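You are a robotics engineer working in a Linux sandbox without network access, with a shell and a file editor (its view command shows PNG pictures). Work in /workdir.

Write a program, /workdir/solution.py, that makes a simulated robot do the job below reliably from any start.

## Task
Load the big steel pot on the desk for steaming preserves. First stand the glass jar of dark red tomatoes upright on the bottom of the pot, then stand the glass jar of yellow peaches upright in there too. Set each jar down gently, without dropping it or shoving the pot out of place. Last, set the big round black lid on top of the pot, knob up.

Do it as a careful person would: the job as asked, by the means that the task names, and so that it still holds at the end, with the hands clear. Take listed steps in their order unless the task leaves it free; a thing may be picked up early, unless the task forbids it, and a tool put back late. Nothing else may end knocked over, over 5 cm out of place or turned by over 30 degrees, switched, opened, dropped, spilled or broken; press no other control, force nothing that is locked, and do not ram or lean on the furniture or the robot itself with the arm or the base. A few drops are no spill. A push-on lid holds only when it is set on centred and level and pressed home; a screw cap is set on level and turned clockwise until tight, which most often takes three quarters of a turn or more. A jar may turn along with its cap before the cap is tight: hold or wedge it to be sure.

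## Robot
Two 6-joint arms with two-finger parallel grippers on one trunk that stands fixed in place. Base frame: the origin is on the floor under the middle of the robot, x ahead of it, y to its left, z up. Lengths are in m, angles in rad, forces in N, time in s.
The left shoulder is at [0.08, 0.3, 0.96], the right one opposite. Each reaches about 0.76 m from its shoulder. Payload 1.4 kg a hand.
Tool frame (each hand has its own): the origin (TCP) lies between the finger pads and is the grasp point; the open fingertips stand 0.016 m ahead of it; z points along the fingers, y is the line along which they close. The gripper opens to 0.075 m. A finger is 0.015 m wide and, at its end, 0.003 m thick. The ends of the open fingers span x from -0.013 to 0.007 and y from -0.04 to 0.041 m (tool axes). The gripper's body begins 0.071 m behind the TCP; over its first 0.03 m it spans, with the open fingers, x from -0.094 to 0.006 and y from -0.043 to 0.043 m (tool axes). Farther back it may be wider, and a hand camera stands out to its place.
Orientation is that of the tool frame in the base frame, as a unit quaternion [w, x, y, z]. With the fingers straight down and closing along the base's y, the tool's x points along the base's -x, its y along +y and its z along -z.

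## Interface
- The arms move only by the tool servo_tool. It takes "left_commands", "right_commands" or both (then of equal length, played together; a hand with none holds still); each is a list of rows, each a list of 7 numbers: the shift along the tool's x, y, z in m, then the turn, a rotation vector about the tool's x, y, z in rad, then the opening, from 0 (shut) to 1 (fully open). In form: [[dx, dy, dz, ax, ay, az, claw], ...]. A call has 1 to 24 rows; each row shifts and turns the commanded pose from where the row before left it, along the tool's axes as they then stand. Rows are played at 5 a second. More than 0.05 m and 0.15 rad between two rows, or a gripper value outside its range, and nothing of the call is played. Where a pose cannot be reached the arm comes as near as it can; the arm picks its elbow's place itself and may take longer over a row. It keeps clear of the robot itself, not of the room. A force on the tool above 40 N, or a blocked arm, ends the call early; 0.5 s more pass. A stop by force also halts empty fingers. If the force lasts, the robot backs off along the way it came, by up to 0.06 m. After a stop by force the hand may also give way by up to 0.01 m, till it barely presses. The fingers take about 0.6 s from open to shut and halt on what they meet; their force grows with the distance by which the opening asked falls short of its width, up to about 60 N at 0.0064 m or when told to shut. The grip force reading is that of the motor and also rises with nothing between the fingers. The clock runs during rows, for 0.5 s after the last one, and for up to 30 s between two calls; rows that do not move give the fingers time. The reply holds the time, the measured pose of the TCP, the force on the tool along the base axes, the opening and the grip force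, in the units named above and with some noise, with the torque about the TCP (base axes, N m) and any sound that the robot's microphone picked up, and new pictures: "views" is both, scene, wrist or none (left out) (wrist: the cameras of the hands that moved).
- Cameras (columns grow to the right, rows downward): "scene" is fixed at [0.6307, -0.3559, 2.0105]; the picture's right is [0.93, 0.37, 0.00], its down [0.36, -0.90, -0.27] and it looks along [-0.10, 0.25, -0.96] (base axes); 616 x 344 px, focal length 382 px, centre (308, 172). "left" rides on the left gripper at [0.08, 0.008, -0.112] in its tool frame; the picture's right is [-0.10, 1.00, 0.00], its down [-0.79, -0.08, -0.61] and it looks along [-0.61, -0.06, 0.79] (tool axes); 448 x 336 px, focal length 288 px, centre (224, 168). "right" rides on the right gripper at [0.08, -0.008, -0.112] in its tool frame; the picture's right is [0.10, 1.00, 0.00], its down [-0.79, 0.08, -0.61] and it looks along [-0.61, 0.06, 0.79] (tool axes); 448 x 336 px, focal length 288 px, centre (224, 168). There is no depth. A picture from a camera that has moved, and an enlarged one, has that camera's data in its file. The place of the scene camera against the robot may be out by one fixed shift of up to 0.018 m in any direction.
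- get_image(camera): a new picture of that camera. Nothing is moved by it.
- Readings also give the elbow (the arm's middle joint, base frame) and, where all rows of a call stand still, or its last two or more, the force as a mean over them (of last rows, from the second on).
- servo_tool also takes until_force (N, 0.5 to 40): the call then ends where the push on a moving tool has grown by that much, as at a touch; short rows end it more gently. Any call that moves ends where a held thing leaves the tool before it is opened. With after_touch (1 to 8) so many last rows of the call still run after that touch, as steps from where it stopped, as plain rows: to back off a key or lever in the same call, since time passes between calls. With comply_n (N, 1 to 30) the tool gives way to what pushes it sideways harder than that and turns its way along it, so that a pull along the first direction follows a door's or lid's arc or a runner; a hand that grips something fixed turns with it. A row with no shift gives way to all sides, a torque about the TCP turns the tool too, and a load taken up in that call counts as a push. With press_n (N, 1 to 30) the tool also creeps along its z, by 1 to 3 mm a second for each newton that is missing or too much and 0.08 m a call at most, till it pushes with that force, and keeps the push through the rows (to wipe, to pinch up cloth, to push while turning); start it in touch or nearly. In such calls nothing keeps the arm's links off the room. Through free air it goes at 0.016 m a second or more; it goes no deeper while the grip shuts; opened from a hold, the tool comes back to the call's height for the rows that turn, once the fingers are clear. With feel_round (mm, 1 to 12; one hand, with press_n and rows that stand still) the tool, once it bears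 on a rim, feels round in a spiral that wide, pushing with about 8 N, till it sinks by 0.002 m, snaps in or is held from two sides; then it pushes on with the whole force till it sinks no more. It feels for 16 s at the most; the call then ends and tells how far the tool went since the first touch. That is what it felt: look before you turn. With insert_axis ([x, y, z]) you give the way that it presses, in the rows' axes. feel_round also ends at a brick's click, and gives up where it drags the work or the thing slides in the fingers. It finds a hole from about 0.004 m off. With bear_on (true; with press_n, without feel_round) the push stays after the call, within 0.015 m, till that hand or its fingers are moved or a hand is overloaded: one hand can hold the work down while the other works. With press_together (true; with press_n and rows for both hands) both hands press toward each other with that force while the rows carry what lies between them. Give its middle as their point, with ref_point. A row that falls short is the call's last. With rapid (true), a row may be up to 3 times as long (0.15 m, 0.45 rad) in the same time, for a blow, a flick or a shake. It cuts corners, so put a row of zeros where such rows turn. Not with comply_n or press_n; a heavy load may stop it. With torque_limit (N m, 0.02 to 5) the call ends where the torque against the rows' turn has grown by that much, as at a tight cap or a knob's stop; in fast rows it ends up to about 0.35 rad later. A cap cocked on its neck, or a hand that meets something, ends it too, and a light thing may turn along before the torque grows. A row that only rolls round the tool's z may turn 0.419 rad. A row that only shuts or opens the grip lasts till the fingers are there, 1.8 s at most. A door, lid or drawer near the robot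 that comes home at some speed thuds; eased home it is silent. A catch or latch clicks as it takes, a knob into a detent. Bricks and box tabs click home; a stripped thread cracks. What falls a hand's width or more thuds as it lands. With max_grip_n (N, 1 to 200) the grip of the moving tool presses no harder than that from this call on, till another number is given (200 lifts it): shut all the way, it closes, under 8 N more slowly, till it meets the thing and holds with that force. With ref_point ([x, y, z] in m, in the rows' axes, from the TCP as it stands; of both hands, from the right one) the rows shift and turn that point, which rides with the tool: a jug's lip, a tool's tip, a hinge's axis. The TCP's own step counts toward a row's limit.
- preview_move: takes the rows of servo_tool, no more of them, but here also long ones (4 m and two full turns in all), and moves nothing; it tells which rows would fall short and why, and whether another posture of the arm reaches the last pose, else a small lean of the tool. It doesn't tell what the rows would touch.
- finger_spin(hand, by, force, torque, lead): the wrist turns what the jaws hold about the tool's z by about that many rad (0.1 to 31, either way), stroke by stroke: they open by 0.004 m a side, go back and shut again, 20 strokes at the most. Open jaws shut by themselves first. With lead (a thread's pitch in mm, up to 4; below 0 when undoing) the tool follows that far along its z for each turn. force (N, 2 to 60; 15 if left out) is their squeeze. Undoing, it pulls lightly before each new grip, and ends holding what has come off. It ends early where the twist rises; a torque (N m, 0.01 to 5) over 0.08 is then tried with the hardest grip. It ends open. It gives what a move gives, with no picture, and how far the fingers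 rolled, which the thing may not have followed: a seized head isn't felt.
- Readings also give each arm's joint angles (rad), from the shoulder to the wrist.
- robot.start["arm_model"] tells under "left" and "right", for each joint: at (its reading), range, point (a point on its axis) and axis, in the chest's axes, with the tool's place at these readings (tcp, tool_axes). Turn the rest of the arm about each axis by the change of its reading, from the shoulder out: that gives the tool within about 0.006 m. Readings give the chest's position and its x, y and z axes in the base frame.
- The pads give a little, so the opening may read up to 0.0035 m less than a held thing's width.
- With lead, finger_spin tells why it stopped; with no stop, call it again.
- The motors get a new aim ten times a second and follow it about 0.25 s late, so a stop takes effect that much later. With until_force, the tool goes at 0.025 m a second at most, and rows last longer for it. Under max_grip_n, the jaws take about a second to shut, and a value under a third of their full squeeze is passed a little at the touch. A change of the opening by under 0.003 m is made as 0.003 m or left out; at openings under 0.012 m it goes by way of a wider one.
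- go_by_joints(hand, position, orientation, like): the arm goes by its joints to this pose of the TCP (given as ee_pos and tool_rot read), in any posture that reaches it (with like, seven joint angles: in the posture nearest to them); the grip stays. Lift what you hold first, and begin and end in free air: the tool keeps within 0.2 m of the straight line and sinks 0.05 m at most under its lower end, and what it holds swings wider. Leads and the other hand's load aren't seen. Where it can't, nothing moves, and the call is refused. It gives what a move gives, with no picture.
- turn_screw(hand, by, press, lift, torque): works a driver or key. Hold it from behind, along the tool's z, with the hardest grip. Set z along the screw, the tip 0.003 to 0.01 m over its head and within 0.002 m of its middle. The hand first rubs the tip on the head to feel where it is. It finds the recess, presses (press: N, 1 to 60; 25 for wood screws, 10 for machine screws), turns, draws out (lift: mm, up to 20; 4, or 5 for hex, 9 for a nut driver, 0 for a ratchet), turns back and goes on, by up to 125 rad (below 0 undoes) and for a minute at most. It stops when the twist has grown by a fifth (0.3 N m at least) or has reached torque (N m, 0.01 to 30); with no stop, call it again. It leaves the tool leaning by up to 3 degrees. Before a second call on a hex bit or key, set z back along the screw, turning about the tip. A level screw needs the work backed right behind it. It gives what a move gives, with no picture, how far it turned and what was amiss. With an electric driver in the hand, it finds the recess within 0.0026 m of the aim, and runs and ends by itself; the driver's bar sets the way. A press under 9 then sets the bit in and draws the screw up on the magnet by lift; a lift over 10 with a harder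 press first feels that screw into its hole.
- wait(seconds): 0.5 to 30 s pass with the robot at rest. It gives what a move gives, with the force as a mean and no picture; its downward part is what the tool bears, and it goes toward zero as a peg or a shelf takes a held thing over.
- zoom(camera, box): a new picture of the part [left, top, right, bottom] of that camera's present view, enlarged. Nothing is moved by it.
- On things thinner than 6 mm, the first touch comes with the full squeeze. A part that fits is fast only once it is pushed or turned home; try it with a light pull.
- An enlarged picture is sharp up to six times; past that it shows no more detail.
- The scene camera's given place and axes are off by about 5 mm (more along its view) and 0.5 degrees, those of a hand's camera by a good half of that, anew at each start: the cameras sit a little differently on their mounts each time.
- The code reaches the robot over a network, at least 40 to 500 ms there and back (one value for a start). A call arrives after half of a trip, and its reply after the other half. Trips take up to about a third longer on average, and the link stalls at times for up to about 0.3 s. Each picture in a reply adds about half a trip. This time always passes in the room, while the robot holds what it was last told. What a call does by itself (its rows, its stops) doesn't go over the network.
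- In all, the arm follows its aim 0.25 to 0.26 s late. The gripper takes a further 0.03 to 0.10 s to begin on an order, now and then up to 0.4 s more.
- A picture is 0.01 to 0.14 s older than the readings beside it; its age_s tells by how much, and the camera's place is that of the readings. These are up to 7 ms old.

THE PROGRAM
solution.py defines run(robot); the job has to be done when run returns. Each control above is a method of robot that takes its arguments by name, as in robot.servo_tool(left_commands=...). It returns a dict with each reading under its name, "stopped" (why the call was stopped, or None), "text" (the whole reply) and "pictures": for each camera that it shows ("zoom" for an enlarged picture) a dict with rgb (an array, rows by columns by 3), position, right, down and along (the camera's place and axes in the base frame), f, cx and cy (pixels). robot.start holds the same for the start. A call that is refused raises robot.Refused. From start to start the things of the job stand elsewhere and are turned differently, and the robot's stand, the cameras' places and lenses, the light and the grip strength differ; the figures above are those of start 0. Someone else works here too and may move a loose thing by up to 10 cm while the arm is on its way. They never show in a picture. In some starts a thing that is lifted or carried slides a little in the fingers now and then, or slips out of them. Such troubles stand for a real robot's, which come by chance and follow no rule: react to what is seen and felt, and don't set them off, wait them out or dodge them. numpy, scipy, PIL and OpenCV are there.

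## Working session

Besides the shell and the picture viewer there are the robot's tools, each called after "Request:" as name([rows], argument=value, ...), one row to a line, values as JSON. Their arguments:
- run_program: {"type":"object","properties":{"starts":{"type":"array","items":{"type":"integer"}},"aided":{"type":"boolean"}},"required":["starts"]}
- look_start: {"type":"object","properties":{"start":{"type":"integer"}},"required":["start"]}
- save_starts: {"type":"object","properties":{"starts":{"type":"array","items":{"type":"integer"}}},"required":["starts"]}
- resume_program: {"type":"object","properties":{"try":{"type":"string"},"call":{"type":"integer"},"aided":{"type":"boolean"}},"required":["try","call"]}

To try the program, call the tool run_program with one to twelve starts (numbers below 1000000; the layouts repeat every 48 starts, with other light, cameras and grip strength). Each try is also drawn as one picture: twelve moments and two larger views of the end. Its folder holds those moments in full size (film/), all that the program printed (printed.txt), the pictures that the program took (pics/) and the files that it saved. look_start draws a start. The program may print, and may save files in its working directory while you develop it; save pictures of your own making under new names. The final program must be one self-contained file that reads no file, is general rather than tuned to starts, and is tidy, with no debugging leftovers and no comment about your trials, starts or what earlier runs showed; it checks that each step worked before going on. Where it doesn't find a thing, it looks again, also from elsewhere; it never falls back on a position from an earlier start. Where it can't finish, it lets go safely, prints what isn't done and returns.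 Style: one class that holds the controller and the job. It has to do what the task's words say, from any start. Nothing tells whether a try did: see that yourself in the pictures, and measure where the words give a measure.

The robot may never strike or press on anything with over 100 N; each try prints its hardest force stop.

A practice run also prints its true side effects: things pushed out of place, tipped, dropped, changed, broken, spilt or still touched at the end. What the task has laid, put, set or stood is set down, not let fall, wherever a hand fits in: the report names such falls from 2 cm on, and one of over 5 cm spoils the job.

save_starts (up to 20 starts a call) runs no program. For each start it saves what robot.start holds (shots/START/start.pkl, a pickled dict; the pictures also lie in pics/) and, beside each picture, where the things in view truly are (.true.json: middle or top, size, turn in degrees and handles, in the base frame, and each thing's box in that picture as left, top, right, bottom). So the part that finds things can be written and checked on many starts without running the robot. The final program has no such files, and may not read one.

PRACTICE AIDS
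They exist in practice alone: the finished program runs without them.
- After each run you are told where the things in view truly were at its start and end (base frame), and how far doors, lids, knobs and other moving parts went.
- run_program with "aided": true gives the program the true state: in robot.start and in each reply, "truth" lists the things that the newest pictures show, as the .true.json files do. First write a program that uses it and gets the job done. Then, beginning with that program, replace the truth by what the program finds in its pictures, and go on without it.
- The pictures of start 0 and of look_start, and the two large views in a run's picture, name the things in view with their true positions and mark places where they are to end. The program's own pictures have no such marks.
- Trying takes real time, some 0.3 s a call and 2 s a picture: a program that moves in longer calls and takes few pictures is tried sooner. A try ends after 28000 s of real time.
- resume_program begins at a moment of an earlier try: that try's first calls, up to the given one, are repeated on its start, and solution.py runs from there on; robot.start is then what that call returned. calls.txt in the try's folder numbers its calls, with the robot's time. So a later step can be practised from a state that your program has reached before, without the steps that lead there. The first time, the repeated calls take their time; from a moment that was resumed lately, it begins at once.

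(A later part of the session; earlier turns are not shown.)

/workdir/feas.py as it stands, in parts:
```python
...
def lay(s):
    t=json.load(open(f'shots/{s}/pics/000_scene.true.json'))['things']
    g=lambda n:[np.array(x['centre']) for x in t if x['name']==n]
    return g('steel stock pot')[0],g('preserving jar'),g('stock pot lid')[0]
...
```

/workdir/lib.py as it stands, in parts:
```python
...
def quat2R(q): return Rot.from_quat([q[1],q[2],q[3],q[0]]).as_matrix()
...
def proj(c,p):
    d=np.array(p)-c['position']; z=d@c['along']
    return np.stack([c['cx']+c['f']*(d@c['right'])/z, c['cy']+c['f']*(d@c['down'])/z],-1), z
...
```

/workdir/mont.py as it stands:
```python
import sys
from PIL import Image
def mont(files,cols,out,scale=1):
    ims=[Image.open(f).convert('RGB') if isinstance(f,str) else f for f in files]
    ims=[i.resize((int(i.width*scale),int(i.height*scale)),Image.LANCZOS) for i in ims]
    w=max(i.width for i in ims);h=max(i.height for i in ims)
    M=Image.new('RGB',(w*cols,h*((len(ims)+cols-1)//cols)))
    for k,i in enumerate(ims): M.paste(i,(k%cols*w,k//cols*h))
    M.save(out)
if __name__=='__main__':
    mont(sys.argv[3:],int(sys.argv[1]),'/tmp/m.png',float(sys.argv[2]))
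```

View /tmp/m.png

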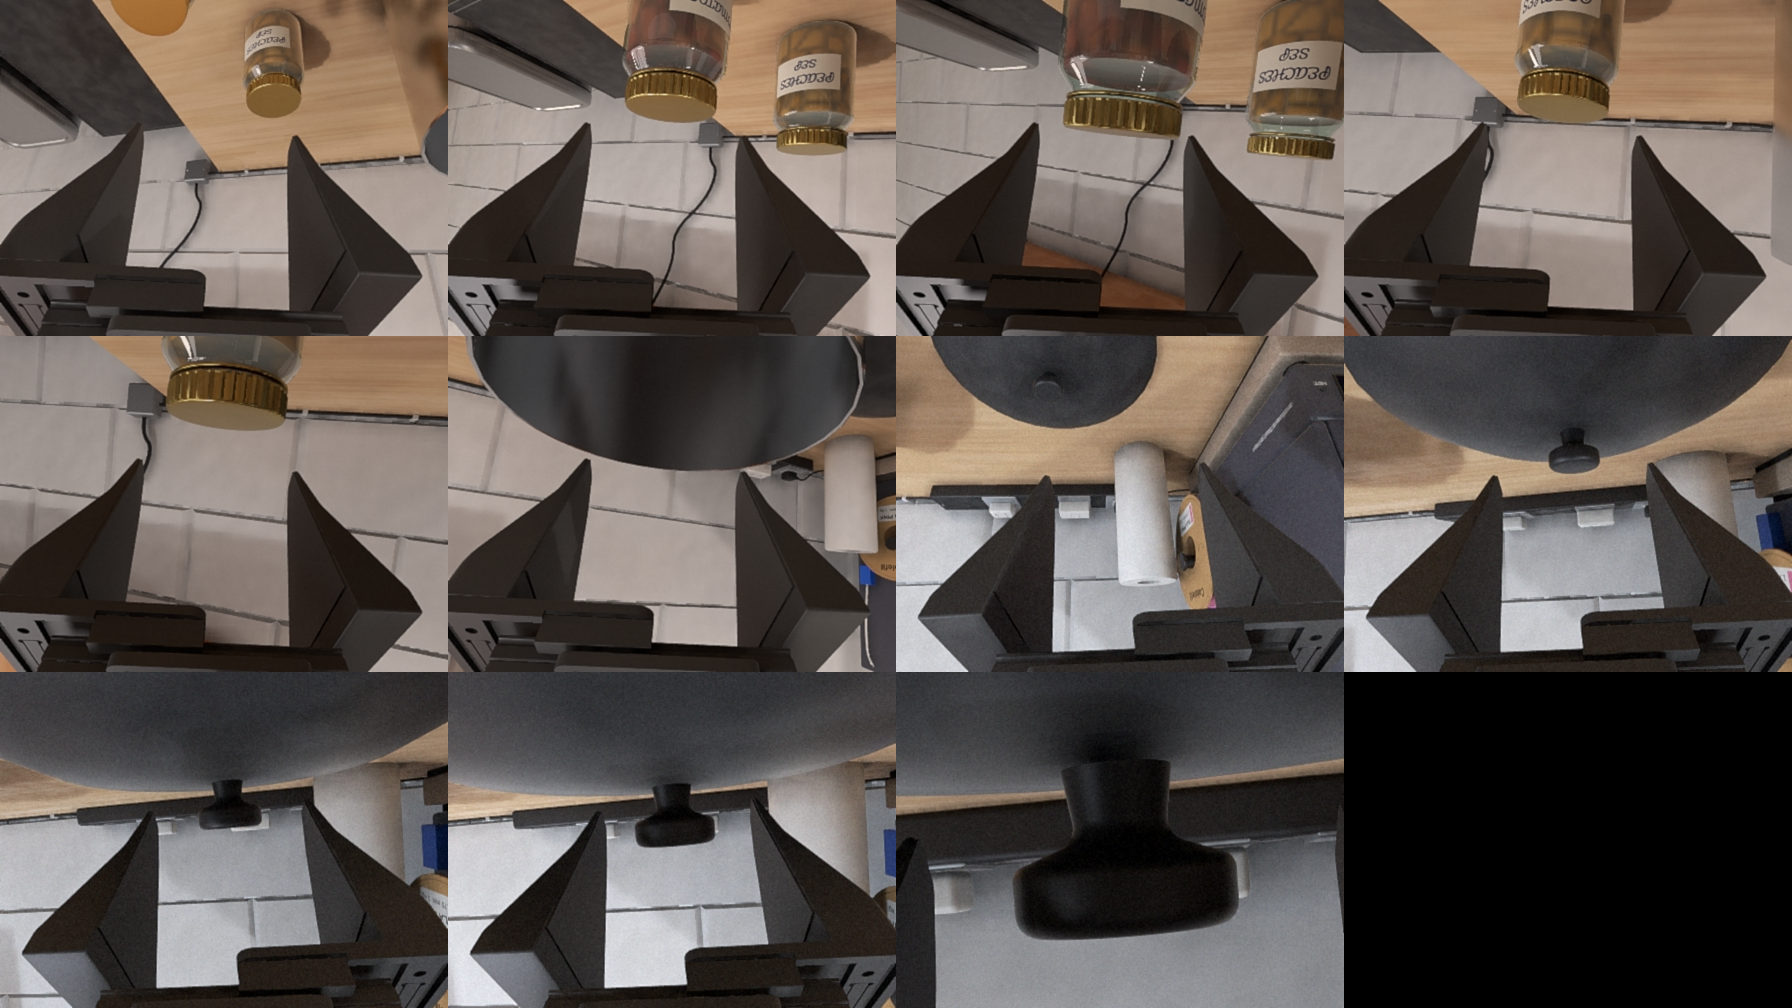

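View /tmp/m2.png

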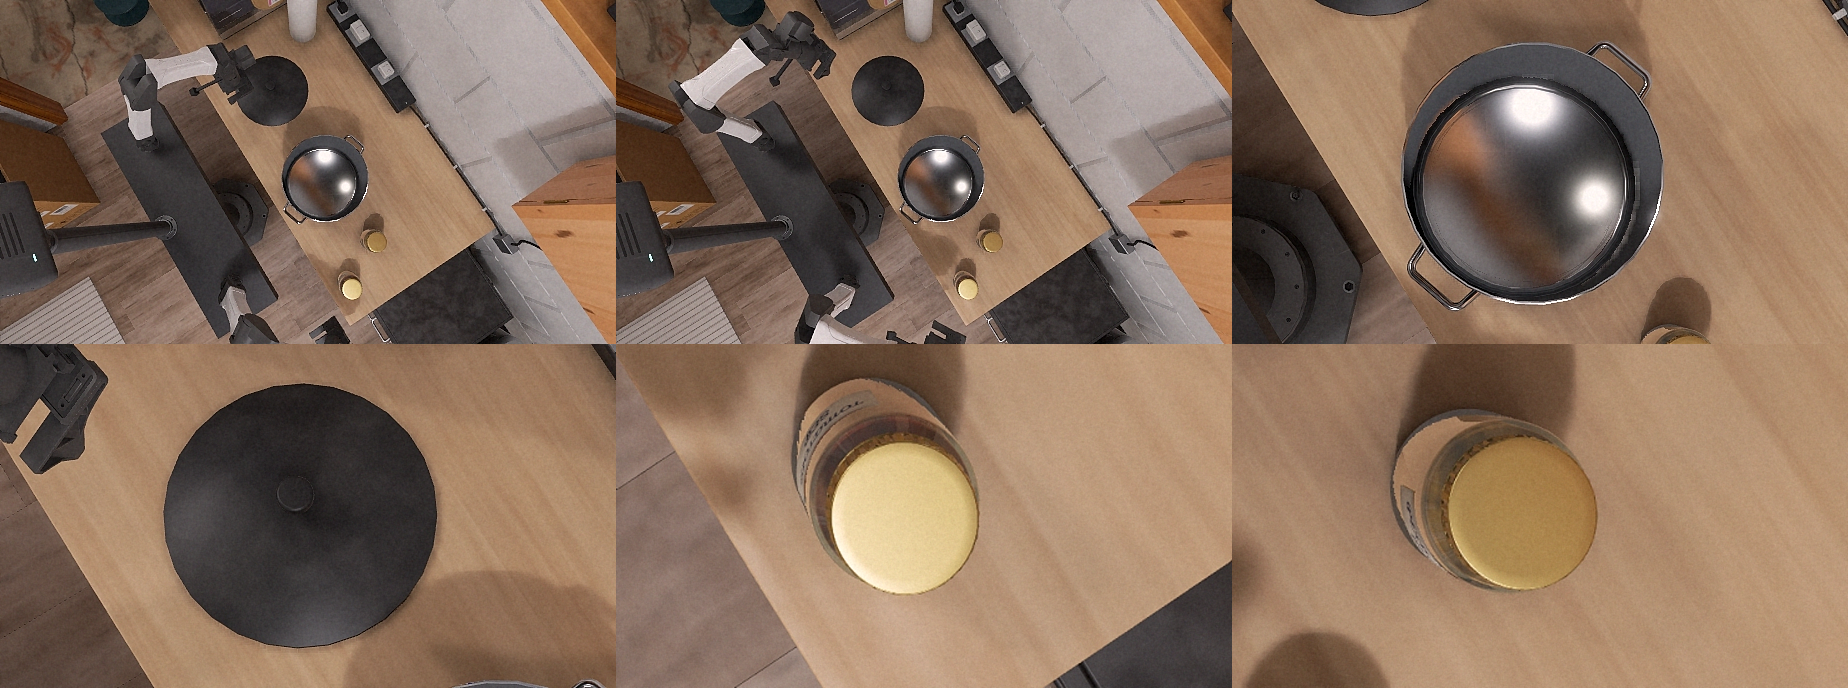

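```bash
cd /workdir && python3 - <<'E'
from feas import *
n=np.linalg.norm
cnt={}
for s in range(48):
    c,j,l=lay(s)
    Lp=n(c[:2]-[.06,.3]); Rl=n(l[:2]-[.06,-.3]); lp=n(l[:2]-c[:2])
    # desk relay along line lid->pot
    t=np.linspace(0,1,200)[:,None]; P=l[:2]+(c[:2]-l[:2])*t
    ok=n(P-c[:2],axis=1)>0.335
    best=n(P[ok]-[.06,-.3],axis=1).min()
    xm=min(c[0],l[0],j[0][0],j[1][0])
    X,Y=np.meshgrid(np.arange(xm,0.7,0.005),np.arange(-0.2,0.4,0.005)); P=np.stack([X.ravel(),Y.ravel()],1)
    ok=(n(P-c[:2],axis=1)>0.35)&(n(P-[.06,.3],axis=1)<0.69)
    b2=n(P[ok]-[.06,-.3],axis=1).min()
    k='left' if Lp<0.645 else 'right' if Rl<0.70 else 'line' if best<0.70 else 'free' if b2<0.70 else 'rim'
    cnt[k]=cnt.get(k,0)+1
    print(s,'pot',c[:2],'lid',l[:2],'Lpot %.3f Rlid %.3f lp %.3f line %.3f free %.3f xm %.3f'%(Lp,Rl,lp,best,b2,xm),k)
print(cnt)
E
python3 -c "
import json
t=json.load(open('/workdir/shots/3/pics/000_scene.true.json'))
print(t)"
```

```text
0 pot [ 0.629 -0.057] lid [0.599 0.32 ] Lpot 0.672 Rlid 0.822 lp 0.378 line 0.793 free 0.761 xm 0.546 rim
1 pot [ 0.58  -0.071] lid [0.555 0.309] Lpot 0.639 Rlid 0.785 lp 0.381 line 0.753 free 0.655 xm 0.424 left
2 pot [ 0.608 -0.138] lid [0.596 0.276] Lpot 0.702 Rlid 0.787 lp 0.414 line 0.733 free 0.670 xm 0.506 free
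3 pot [ 0.664 -0.113] lid [0.649 0.259] Lpot 0.732 Rlid 0.812 lp 0.372 line 0.789 free 0.655 xm 0.489 free
4 pot [ 0.55 -0.13] lid [0.529 0.261] Lpot 0.652 Rlid 0.731 lp 0.392 line 0.692 free 0.670 xm 0.489 line
5 pot [ 0.633 -0.17 ] lid [0.594 0.258] Lpot 0.741 Rlid 0.772 lp 0.430 line 0.715 free 0.695 xm 0.568 free
6 pot [ 0.529 -0.163] lid [0.562 0.27 ] Lpot 0.659 Rlid 0.760 lp 0.434 line 0.684 free 0.585 xm 0.408 line
7 pot [ 0.675 -0.219] lid [0.54  0.211] Lpot 0.805 Rlid 0.701 lp 0.451 line 0.652 free 0.613 xm 0.525 line
8 pot [ 0.52  -0.089] lid [0.53  0.276] Lpot 0.602 Rlid 0.743 lp 0.365 line 0.720 free 0.702 xm 0.483 left
9 pot [ 0.679 -0.136] lid [0.631 0.255] Lpot 0.757 Rlid 0.796 lp 0.394 line 0.763 free 0.680 xm 0.536 free
10 pot [ 0.608 -0.135] lid [0.628 0.291] Lpot 0.700 Rlid 0.820 lp 0.426 line 0.754 free 0.574 xm 0.410 free
11 pot [ 0.504 -0.125] lid [0.507 0.278] Lpot 0.615 Rlid 0.731 lp 0.403 line 0.679 free 0.636 xm 0.426 left
12 pot [ 0.62  -0.193] lid [0.59  0.203] Lpot 0.746 Rlid 0.731 lp 0.397 line 0.693 free 0.591 xm 0.470 line
13 pot [ 0.546 -0.14 ] lid [0.535 0.219] Lpot 0.656 Rlid 0.704 lp 0.359 line 0.687 free 0.631 xm 0.445 line
14 pot [ 0.562 -0.063] lid [0.526 0.304] Lpot 0.619 Rlid 0.763 lp 0.369 line 0.739 free 0.714 xm 0.477 left
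15 pot [ 0.622 -0.199] lid [0.529 0.186] Lpot 0.752 Rlid 0.675 lp 0.396 line 0.645 free 0.558 xm 0.444 right
16 pot [ 0.607 -0.25 ] lid [0.548 0.176] Lpot 0.776 Rlid 0.682 lp 0.430 line 0.631 free 0.523 xm 0.439 right
17 pot [ 0.519 -0.138] lid [0.551 0.25 ] Lpot 0.634 Rlid 0.737 lp 0.389 line 0.696 free 0.681 xm 0.505 left
18 pot [ 0.627 -0.189] lid [0.575 0.293] Lpot 0.749 Rlid 0.785 lp 0.485 line 0.693 free 0.600 xm 0.479 line
19 pot [ 0.467 -0.13 ] lid [0.56  0.283] Lpot 0.592 Rlid 0.768 lp 0.423 line 0.692 free 0.640 xm 0.433 left
20 pot [ 0.614 -0.11 ] lid [0.504 0.25 ] Lpot 0.689 Rlid 0.707 lp 0.376 line 0.685 free 0.597 xm 0.415 line
21 pot [ 0.627 -0.21 ] lid [0.615 0.228] Lpot 0.763 Rlid 0.766 lp 0.438 line 0.702 free 0.610 xm 0.503 free
22 pot [ 0.619 -0.111] lid [0.654 0.284] Lpot 0.694 Rlid 0.833 lp 0.397 line 0.788 free 0.668 xm 0.486 free
23 pot [ 0.576 -0.193] lid [0.628 0.186] Lpot 0.714 Rlid 0.748 lp 0.383 line 0.714 free 0.667 xm 0.543 free
24 pot [ 0.52  -0.166] lid [0.544 0.234] Lpot 0.655 Rlid 0.721 lp 0.401 line 0.672 free 0.591 xm 0.419 line
25 pot [ 0.589 -0.091] lid [0.613 0.311] Lpot 0.658 Rlid 0.824 lp 0.403 line 0.773 free 0.688 xm 0.480 free
26 pot [ 0.496 -0.148] lid [0.547 0.287] Lpot 0.625 Rlid 0.763 lp 0.438 line 0.680 free 0.667 xm 0.496 left
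27 pot [ 0.643 -0.124] lid [0.548 0.255] Lpot 0.721 Rlid 0.739 lp 0.391 line 0.709 free 0.640 xm 0.477 free
28 pot [ 0.579 -0.163] lid [0.576 0.273] Lpot 0.696 Rlid 0.771 lp 0.436 line 0.700 free 0.574 xm 0.417 line
29 pot [ 0.542 -0.144] lid [0.541 0.223] Lpot 0.655 Rlid 0.711 lp 0.367 line 0.688 free 0.701 xm 0.541 line
30 pot [ 0.541 -0.147] lid [0.49  0.233] Lpot 0.657 Rlid 0.685 lp 0.383 line 0.653 free 0.659 xm 0.490 right
31 pot [ 0.532 -0.192] lid [0.496 0.242] Lpot 0.682 Rlid 0.696 lp 0.435 line 0.628 free 0.520 xm 0.367 right
32 pot [ 0.523 -0.234] lid [0.627 0.178] Lpot 0.707 Rlid 0.742 lp 0.425 line 0.671 free 0.544 xm 0.423 line
33 pot [ 0.572 -0.07 ] lid [0.611 0.297] Lpot 0.632 Rlid 0.812 lp 0.369 line 0.786 free 0.742 xm 0.522 left
34 pot [ 0.614 -0.147] lid [0.592 0.235] Lpot 0.712 Rlid 0.754 lp 0.383 line 0.725 free 0.619 xm 0.463 free
35 pot [ 0.54  -0.166] lid [0.56  0.239] Lpot 0.669 Rlid 0.735 lp 0.405 line 0.684 free 0.650 xm 0.493 line
36 pot [ 0.597 -0.153] lid [0.593 0.23 ] Lpot 0.703 Rlid 0.752 lp 0.383 line 0.720 free 0.648 xm 0.490 free
37 pot [ 0.579 -0.13 ] lid [0.588 0.263] Lpot 0.674 Rlid 0.772 lp 0.393 line 0.730 free 0.652 xm 0.472 free
38 pot [ 0.493 -0.187] lid [0.628 0.249] Lpot 0.652 Rlid 0.790 lp 0.456 line 0.688 free 0.596 xm 0.439 line
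39 pot [ 0.598 -0.025] lid [0.508 0.338] Lpot 0.629 Rlid 0.780 lp 0.374 line 0.755 free 0.705 xm 0.445 left
40 pot [ 0.61 -0.1 ] lid [0.505 0.327] Lpot 0.680 Rlid 0.769 lp 0.440 line 0.705 free 0.656 xm 0.460 free
41 pot [ 0.568 -0.141] lid [0.564 0.262] Lpot 0.673 Rlid 0.755 lp 0.403 line 0.707 free 0.602 xm 0.424 free
42 pot [ 0.574 -0.151] lid [0.503 0.248] Lpot 0.684 Rlid 0.705 lp 0.405 line 0.661 free 0.638 xm 0.474 line
43 pot [ 0.525 -0.075] lid [0.522 0.33 ] Lpot 0.597 Rlid 0.781 lp 0.405 line 0.727 free 0.673 xm 0.426 left
44 pot [ 0.657 -0.176] lid [0.615 0.241] Lpot 0.764 Rlid 0.775 lp 0.419 line 0.727 free 0.683 xm 0.560 free
45 pot [ 0.572 -0.154] lid [0.559 0.208] Lpot 0.684 Rlid 0.712 lp 0.362 line 0.695 free 0.587 xm 0.419 line
46 pot [ 0.588 -0.151] lid [0.582 0.283] Lpot 0.694 Rlid 0.783 lp 0.434 line 0.713 free 0.618 xm 0.456 free
47 pot [ 0.63  -0.146] lid [0.505 0.257] Lpot 0.724 Rlid 0.713 lp 0.422 line 0.668 free 0.646 xm 0.493 line
{'rim': 1, 'left': 10, 'free': 17, 'line': 16, 'right': 4}
{'time_s': 0.0, 'things': [{'name': 'preserving jar', 'centre': [0.489, -0.485, 0.82], 'size': [0.082, 0.082, 0.13], 'yaw': -152.0, 'tilt': 0, 'foot_top_z': [0.755, 0.885], 'box': [253, 272, 278, 301]}, {'name': 'stock pot', 'top': [0.664, -0.113, 0.759], 'size': [0.205, 0.205], 'yaw': -91.0}, {'name': 'preserving jar', 'centre': [0.657, -0.475, 0.82], 'size': [0.082, 0.082, 0.13], 'yaw': -173.0, 'tilt': 0, 'foot_top_z': [0.755, 0.885], 'box': [301, 276, 324, 306]}, {'name': 'stock pot lid', 'centre': [0.649, 0.259, 0.787], 'size': [0.302, 0.302, 0.065], 'yaw': -100.0, 'tilt': 0, 'foot_top_z': [0.755, 0.82], 'handles': [[0.649, 0.259, 0.814]], 'box': [301, 66, 376, 138]}, {'name': 'steel stock pot', 'centre': [0.664, -0.113, 0.865], 'size': [0.292, 0.36, 0.22],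 'yaw': -91.0, 'tilt': 0, 'foot_top_z': [0.755, 0.975], 'box': [278, 144, 386, 234]}]}
```

```bash
cd /workdir && cat > data.py <<'E'
import pickle, numpy as np
RUNS=['010_start1','010_start3','010_start31','011_start6','011_start10','011_start13','011_start19','011_start20','011_start24']
def load(r): return pickle.load(open(f'/workdir/runs/{r}/log.pkl','rb'))
def cam(o): return list(o['pictures'].values())[0]
def things(o,n): return [t for t in o['truth'] if t['name']==n]
E
python3 - <<'E'
from data import *
from PIL import Image
from mont import mont
import cv2
ims=[]
for r in RUNS:
    for t,o in load(r):
        if t in('jar0far','jar0near'):
            rgb=cam(o)['rgb'][:190]
            l=np.log(cv2.GaussianBlur(rgb.astype(np.float32),(0,0),0.7)+12)
            g=l[...,1]-0.5*l[...,0]-0.5*l[...,2]
            ims+= [Image.fromarray(rgb),Image.fromarray(np.clip(g*700+60,0,255).astype(np.uint8))]
mont(ims,4,'/tmp/m.png',1)
E
```

```text
(no output)
```

View /tmp/m.png

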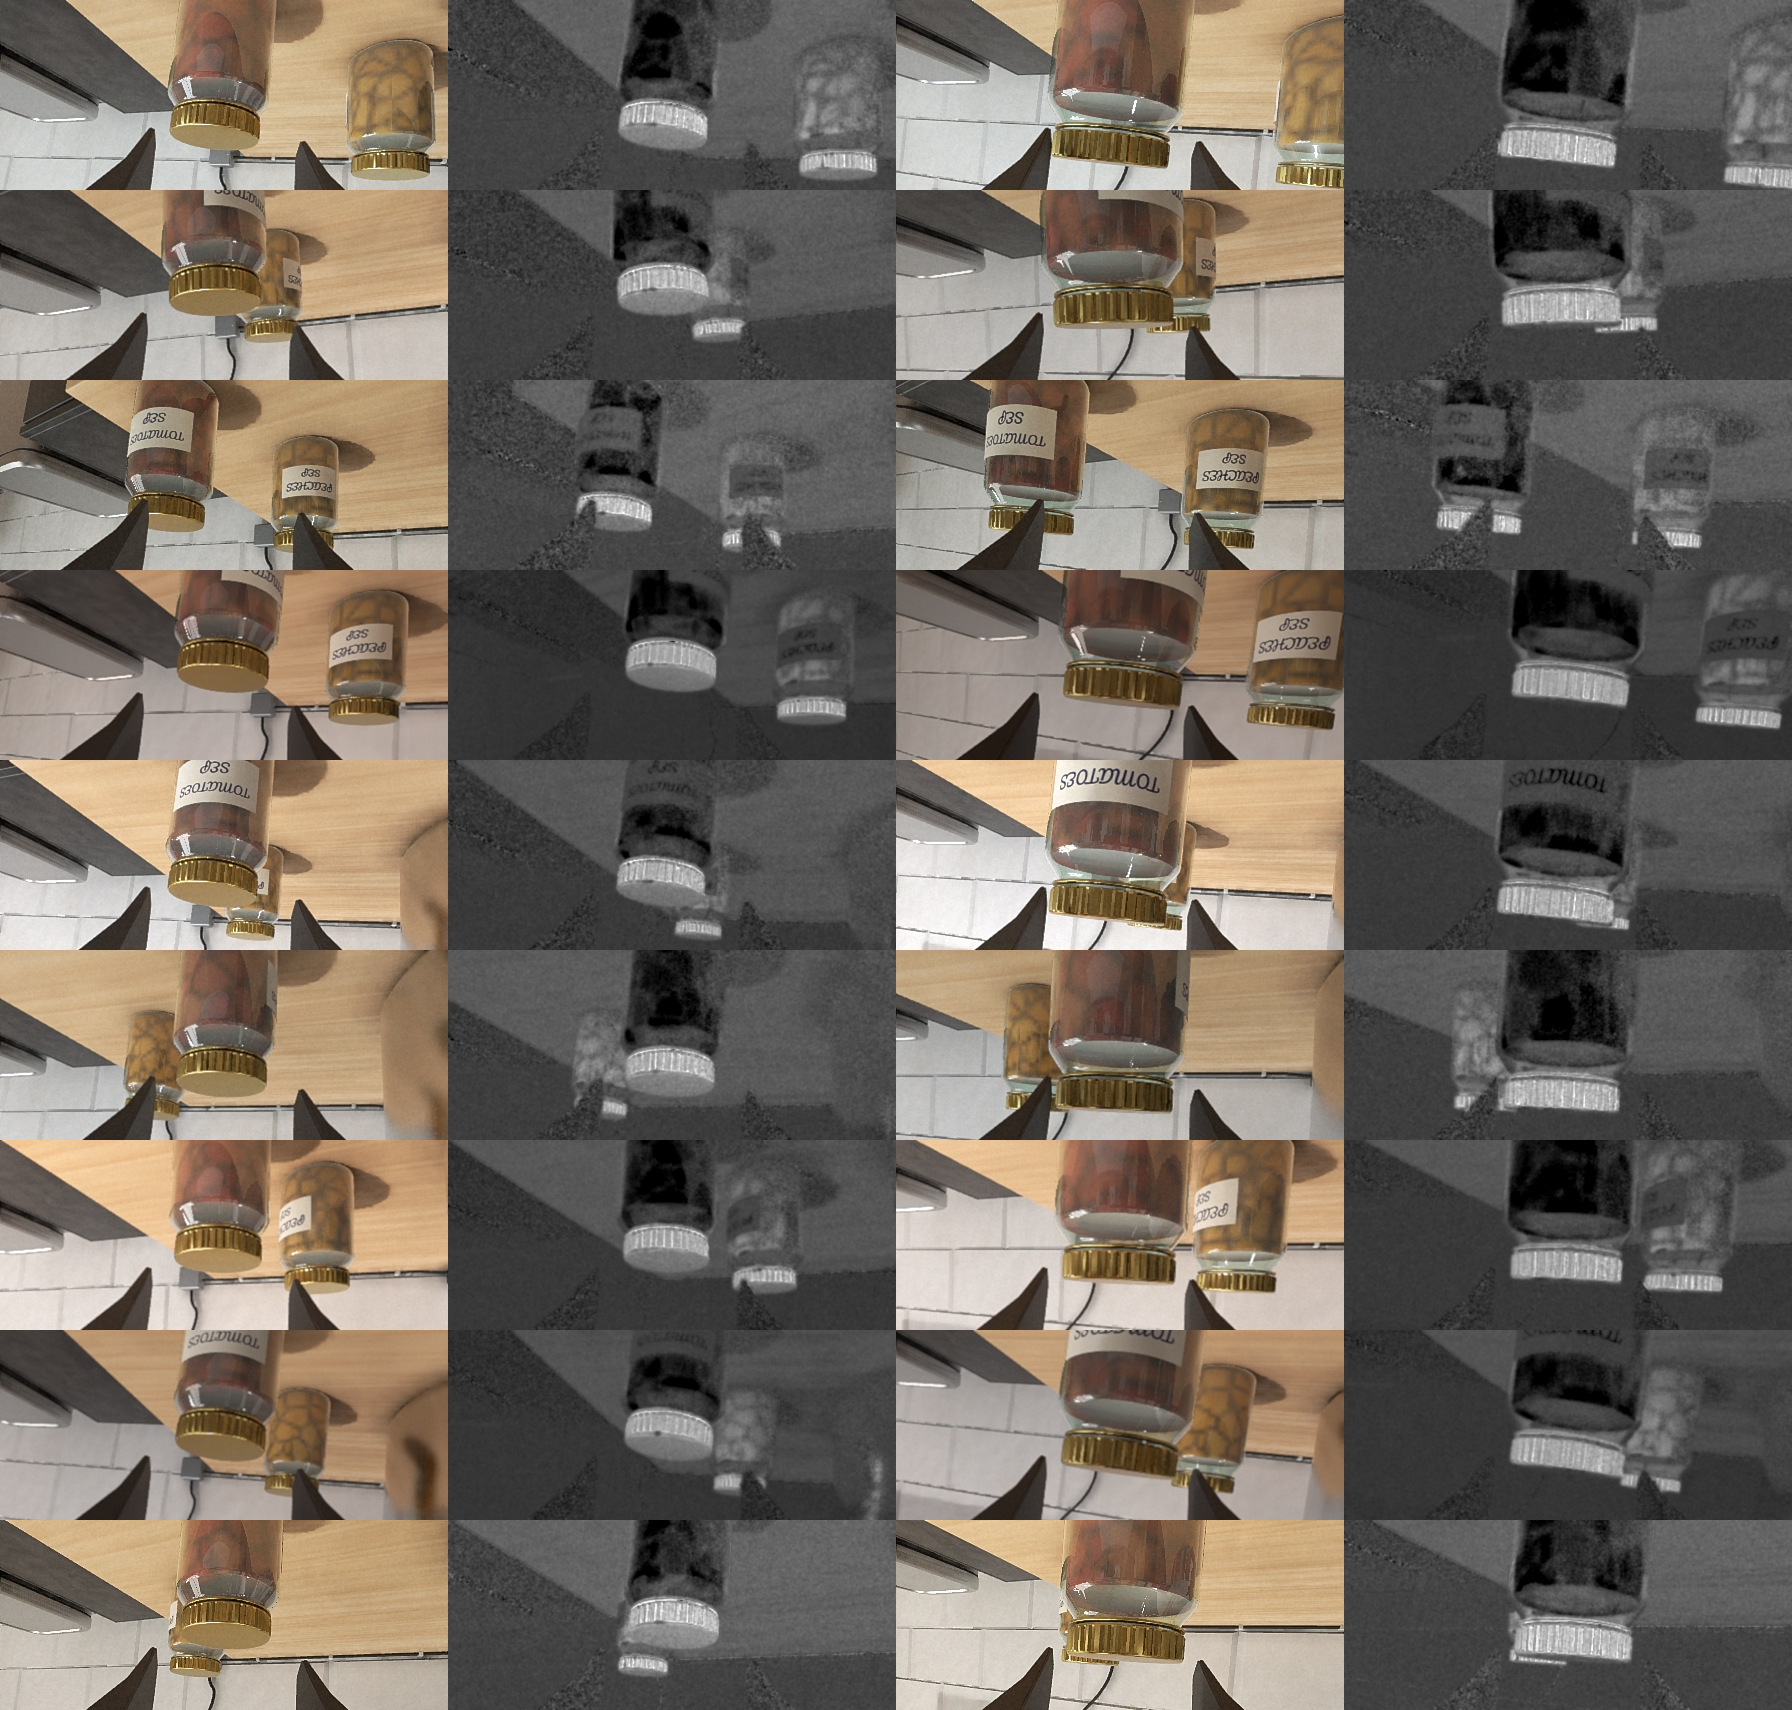

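```bash
cd /workdir && python3 - <<'E'
from data import *
from lib import *
from PIL import Image
from mont import mont
import cv2,json,os
ims=[];res=[]
for s in sorted(map(int,os.listdir('shots'))):
    st=pickle.load(open(f'shots/{s}/start.pkl','rb')); c=st['pictures']['scene']; rgb=c['rgb']
    l=np.log(cv2.GaussianBlur(rgb.astype(np.float32),(0,0),0.7)+12)
    g=l[...,1]-0.5*l[...,0]-0.5*l[...,2]
    T=json.load(open(f'shots/{s}/pics/000_scene.true.json'))['things']
    row=[]
    for t in T:
        if t['name']=='preserving jar':
            (u,v),z=proj(c,np.array(t['centre'])+[0,0,0.065]); u=int(u);v=int(v)
            gb=cv2.blur(g,(9,9))[max(v-12,0):v+12,max(u-12,0):u+12]
            row.append(gb.max()-np.median(g[max(v-30,0):v+30,max(u-30,0):u+30]))
    res.append((min(row),s))
res.sort(); print([(round(float(a),3),s) for a,s in res[:20]],res[-1])
for a,s in res[:6]:
    st=pickle.load(open(f'shots/{s}/start.pkl','rb')); c=st['pictures']['scene']; rgb=c['rgb']
    l=np.log(cv2.GaussianBlur(rgb.astype(np.float32),(0,0),0.7)+12)
    g=l[...,1]-0.5*l[...,0]-0.5*l[...,2]
    ims+= [Image.fromarray(rgb),Image.fromarray(np.clip(g*700+60,0,255).astype(np.uint8))]
mont(ims,4,'/tmp/m.png',0.8)
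E
```

```text
[(0.036, 120), (0.04, 28), (0.042, 59), (0.048, 64), (0.05, 18), (0.054, 12), (0.054, 3), (0.054, 7), (0.056, 86), (0.057, 34), (0.058, 164), (0.059, 32), (0.063, 76), (0.065, 20), (0.067, 60), (0.068, 9), (0.071, 67), (0.071, 27), (0.072, 35), (0.074, 36)] (np.float32(0.14630865), 2)
```

View /tmp/m.png

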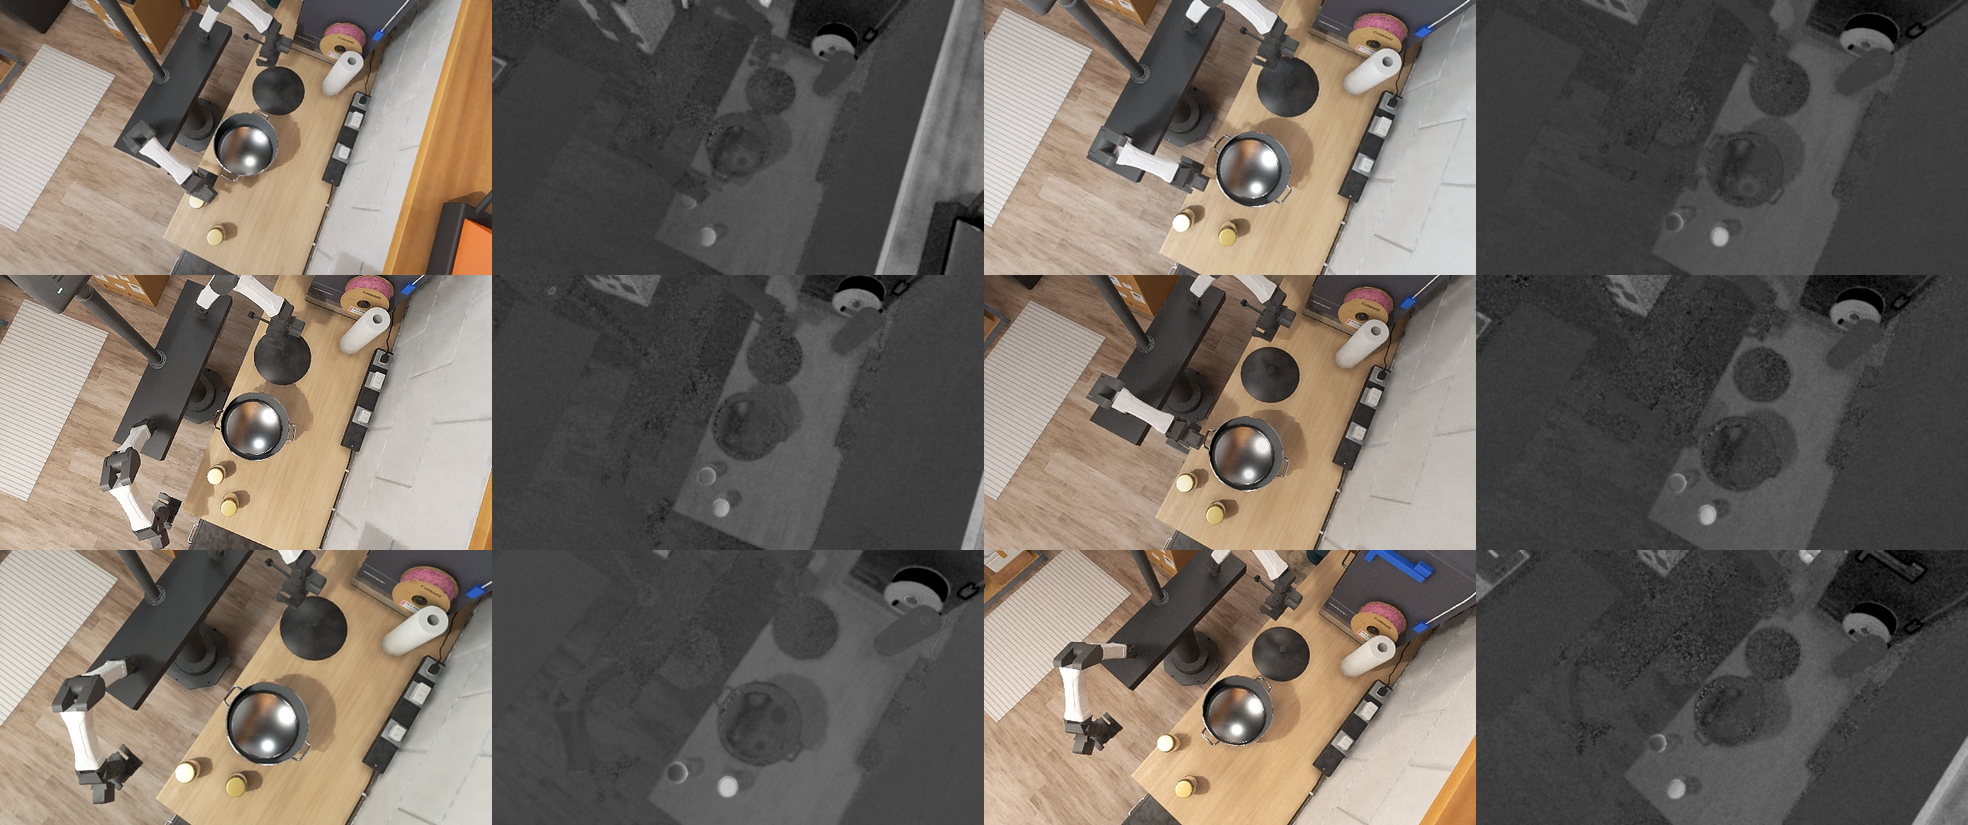

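```bash
cd /workdir && python3 - <<'E'
from data import *
from lib import *
from PIL import Image, ImageDraw
from mont import mont
import cv2,json,os
print(sorted({round(pickle.load(open(f'shots/{s}/start.pkl','rb'))['pictures']['right']['f'],1) for s in range(48)}))
ims=[]
for r,tag,h in (('011_start6','jar1near','right'),('011_start19','jar1near','right'),('011_start6','lidat','left')):
    o=dict(load(r))[tag]; c=cam(o); p=np.array(o[h+'_ee_pos']); R=quat2R(o[h+'_tool_rot'])
    print((c['position']-p)@R, c['right']@R, c['along']@R, o[h+'_gripper_width'])
    k=4; x0,y0=100,95
    im=Image.fromarray((255*(c['rgb'][y0:y0+110,x0:x0+260]/255.)**0.6).astype(np.uint8)).resize((260*k,110*k),Image.BICUBIC); d=ImageDraw.Draw(im)
    for sg in(1,-1):
        for P,col in(([0.007,0.0375*sg,0.016],'red'),([0.007,0.0405*sg,0.016],'red'),([-0.007,0.0375*sg,0.016],'lime'),([-0.013,0.0375*sg,0.016],'cyan'),([0,0.0375*sg,0.0],'yellow')):
            (u,v),z=proj(c,p+R@P); u=(u-x0)*k; v=(v-y0)*k; d.ellipse([u-2,v-2,u+2,v+2],fill=col)
    ims.append(im)
mont(ims,1,'/tmp/m.png',1)
E
```

```text
[288.2]
[ 0.07957522 -0.00686402 -0.11188838] [ 9.77392986e-02  9.95226977e-01 -4.93799346e-04] [-0.61019467  0.06022838  0.78994786] 0.075
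[ 0.07956867 -0.00729789 -0.11213032] [ 9.74966104e-02  9.95282154e-01 -1.22225323e-04] [-0.60852313  0.0596217   0.79128674] 0.075
[ 0.07972192  0.008702   -0.11136925] [-9.69263631e-02  9.95353885e-01  5.03987554e-04] [-0.60627916 -0.05946531  0.79304441] 0.075
```

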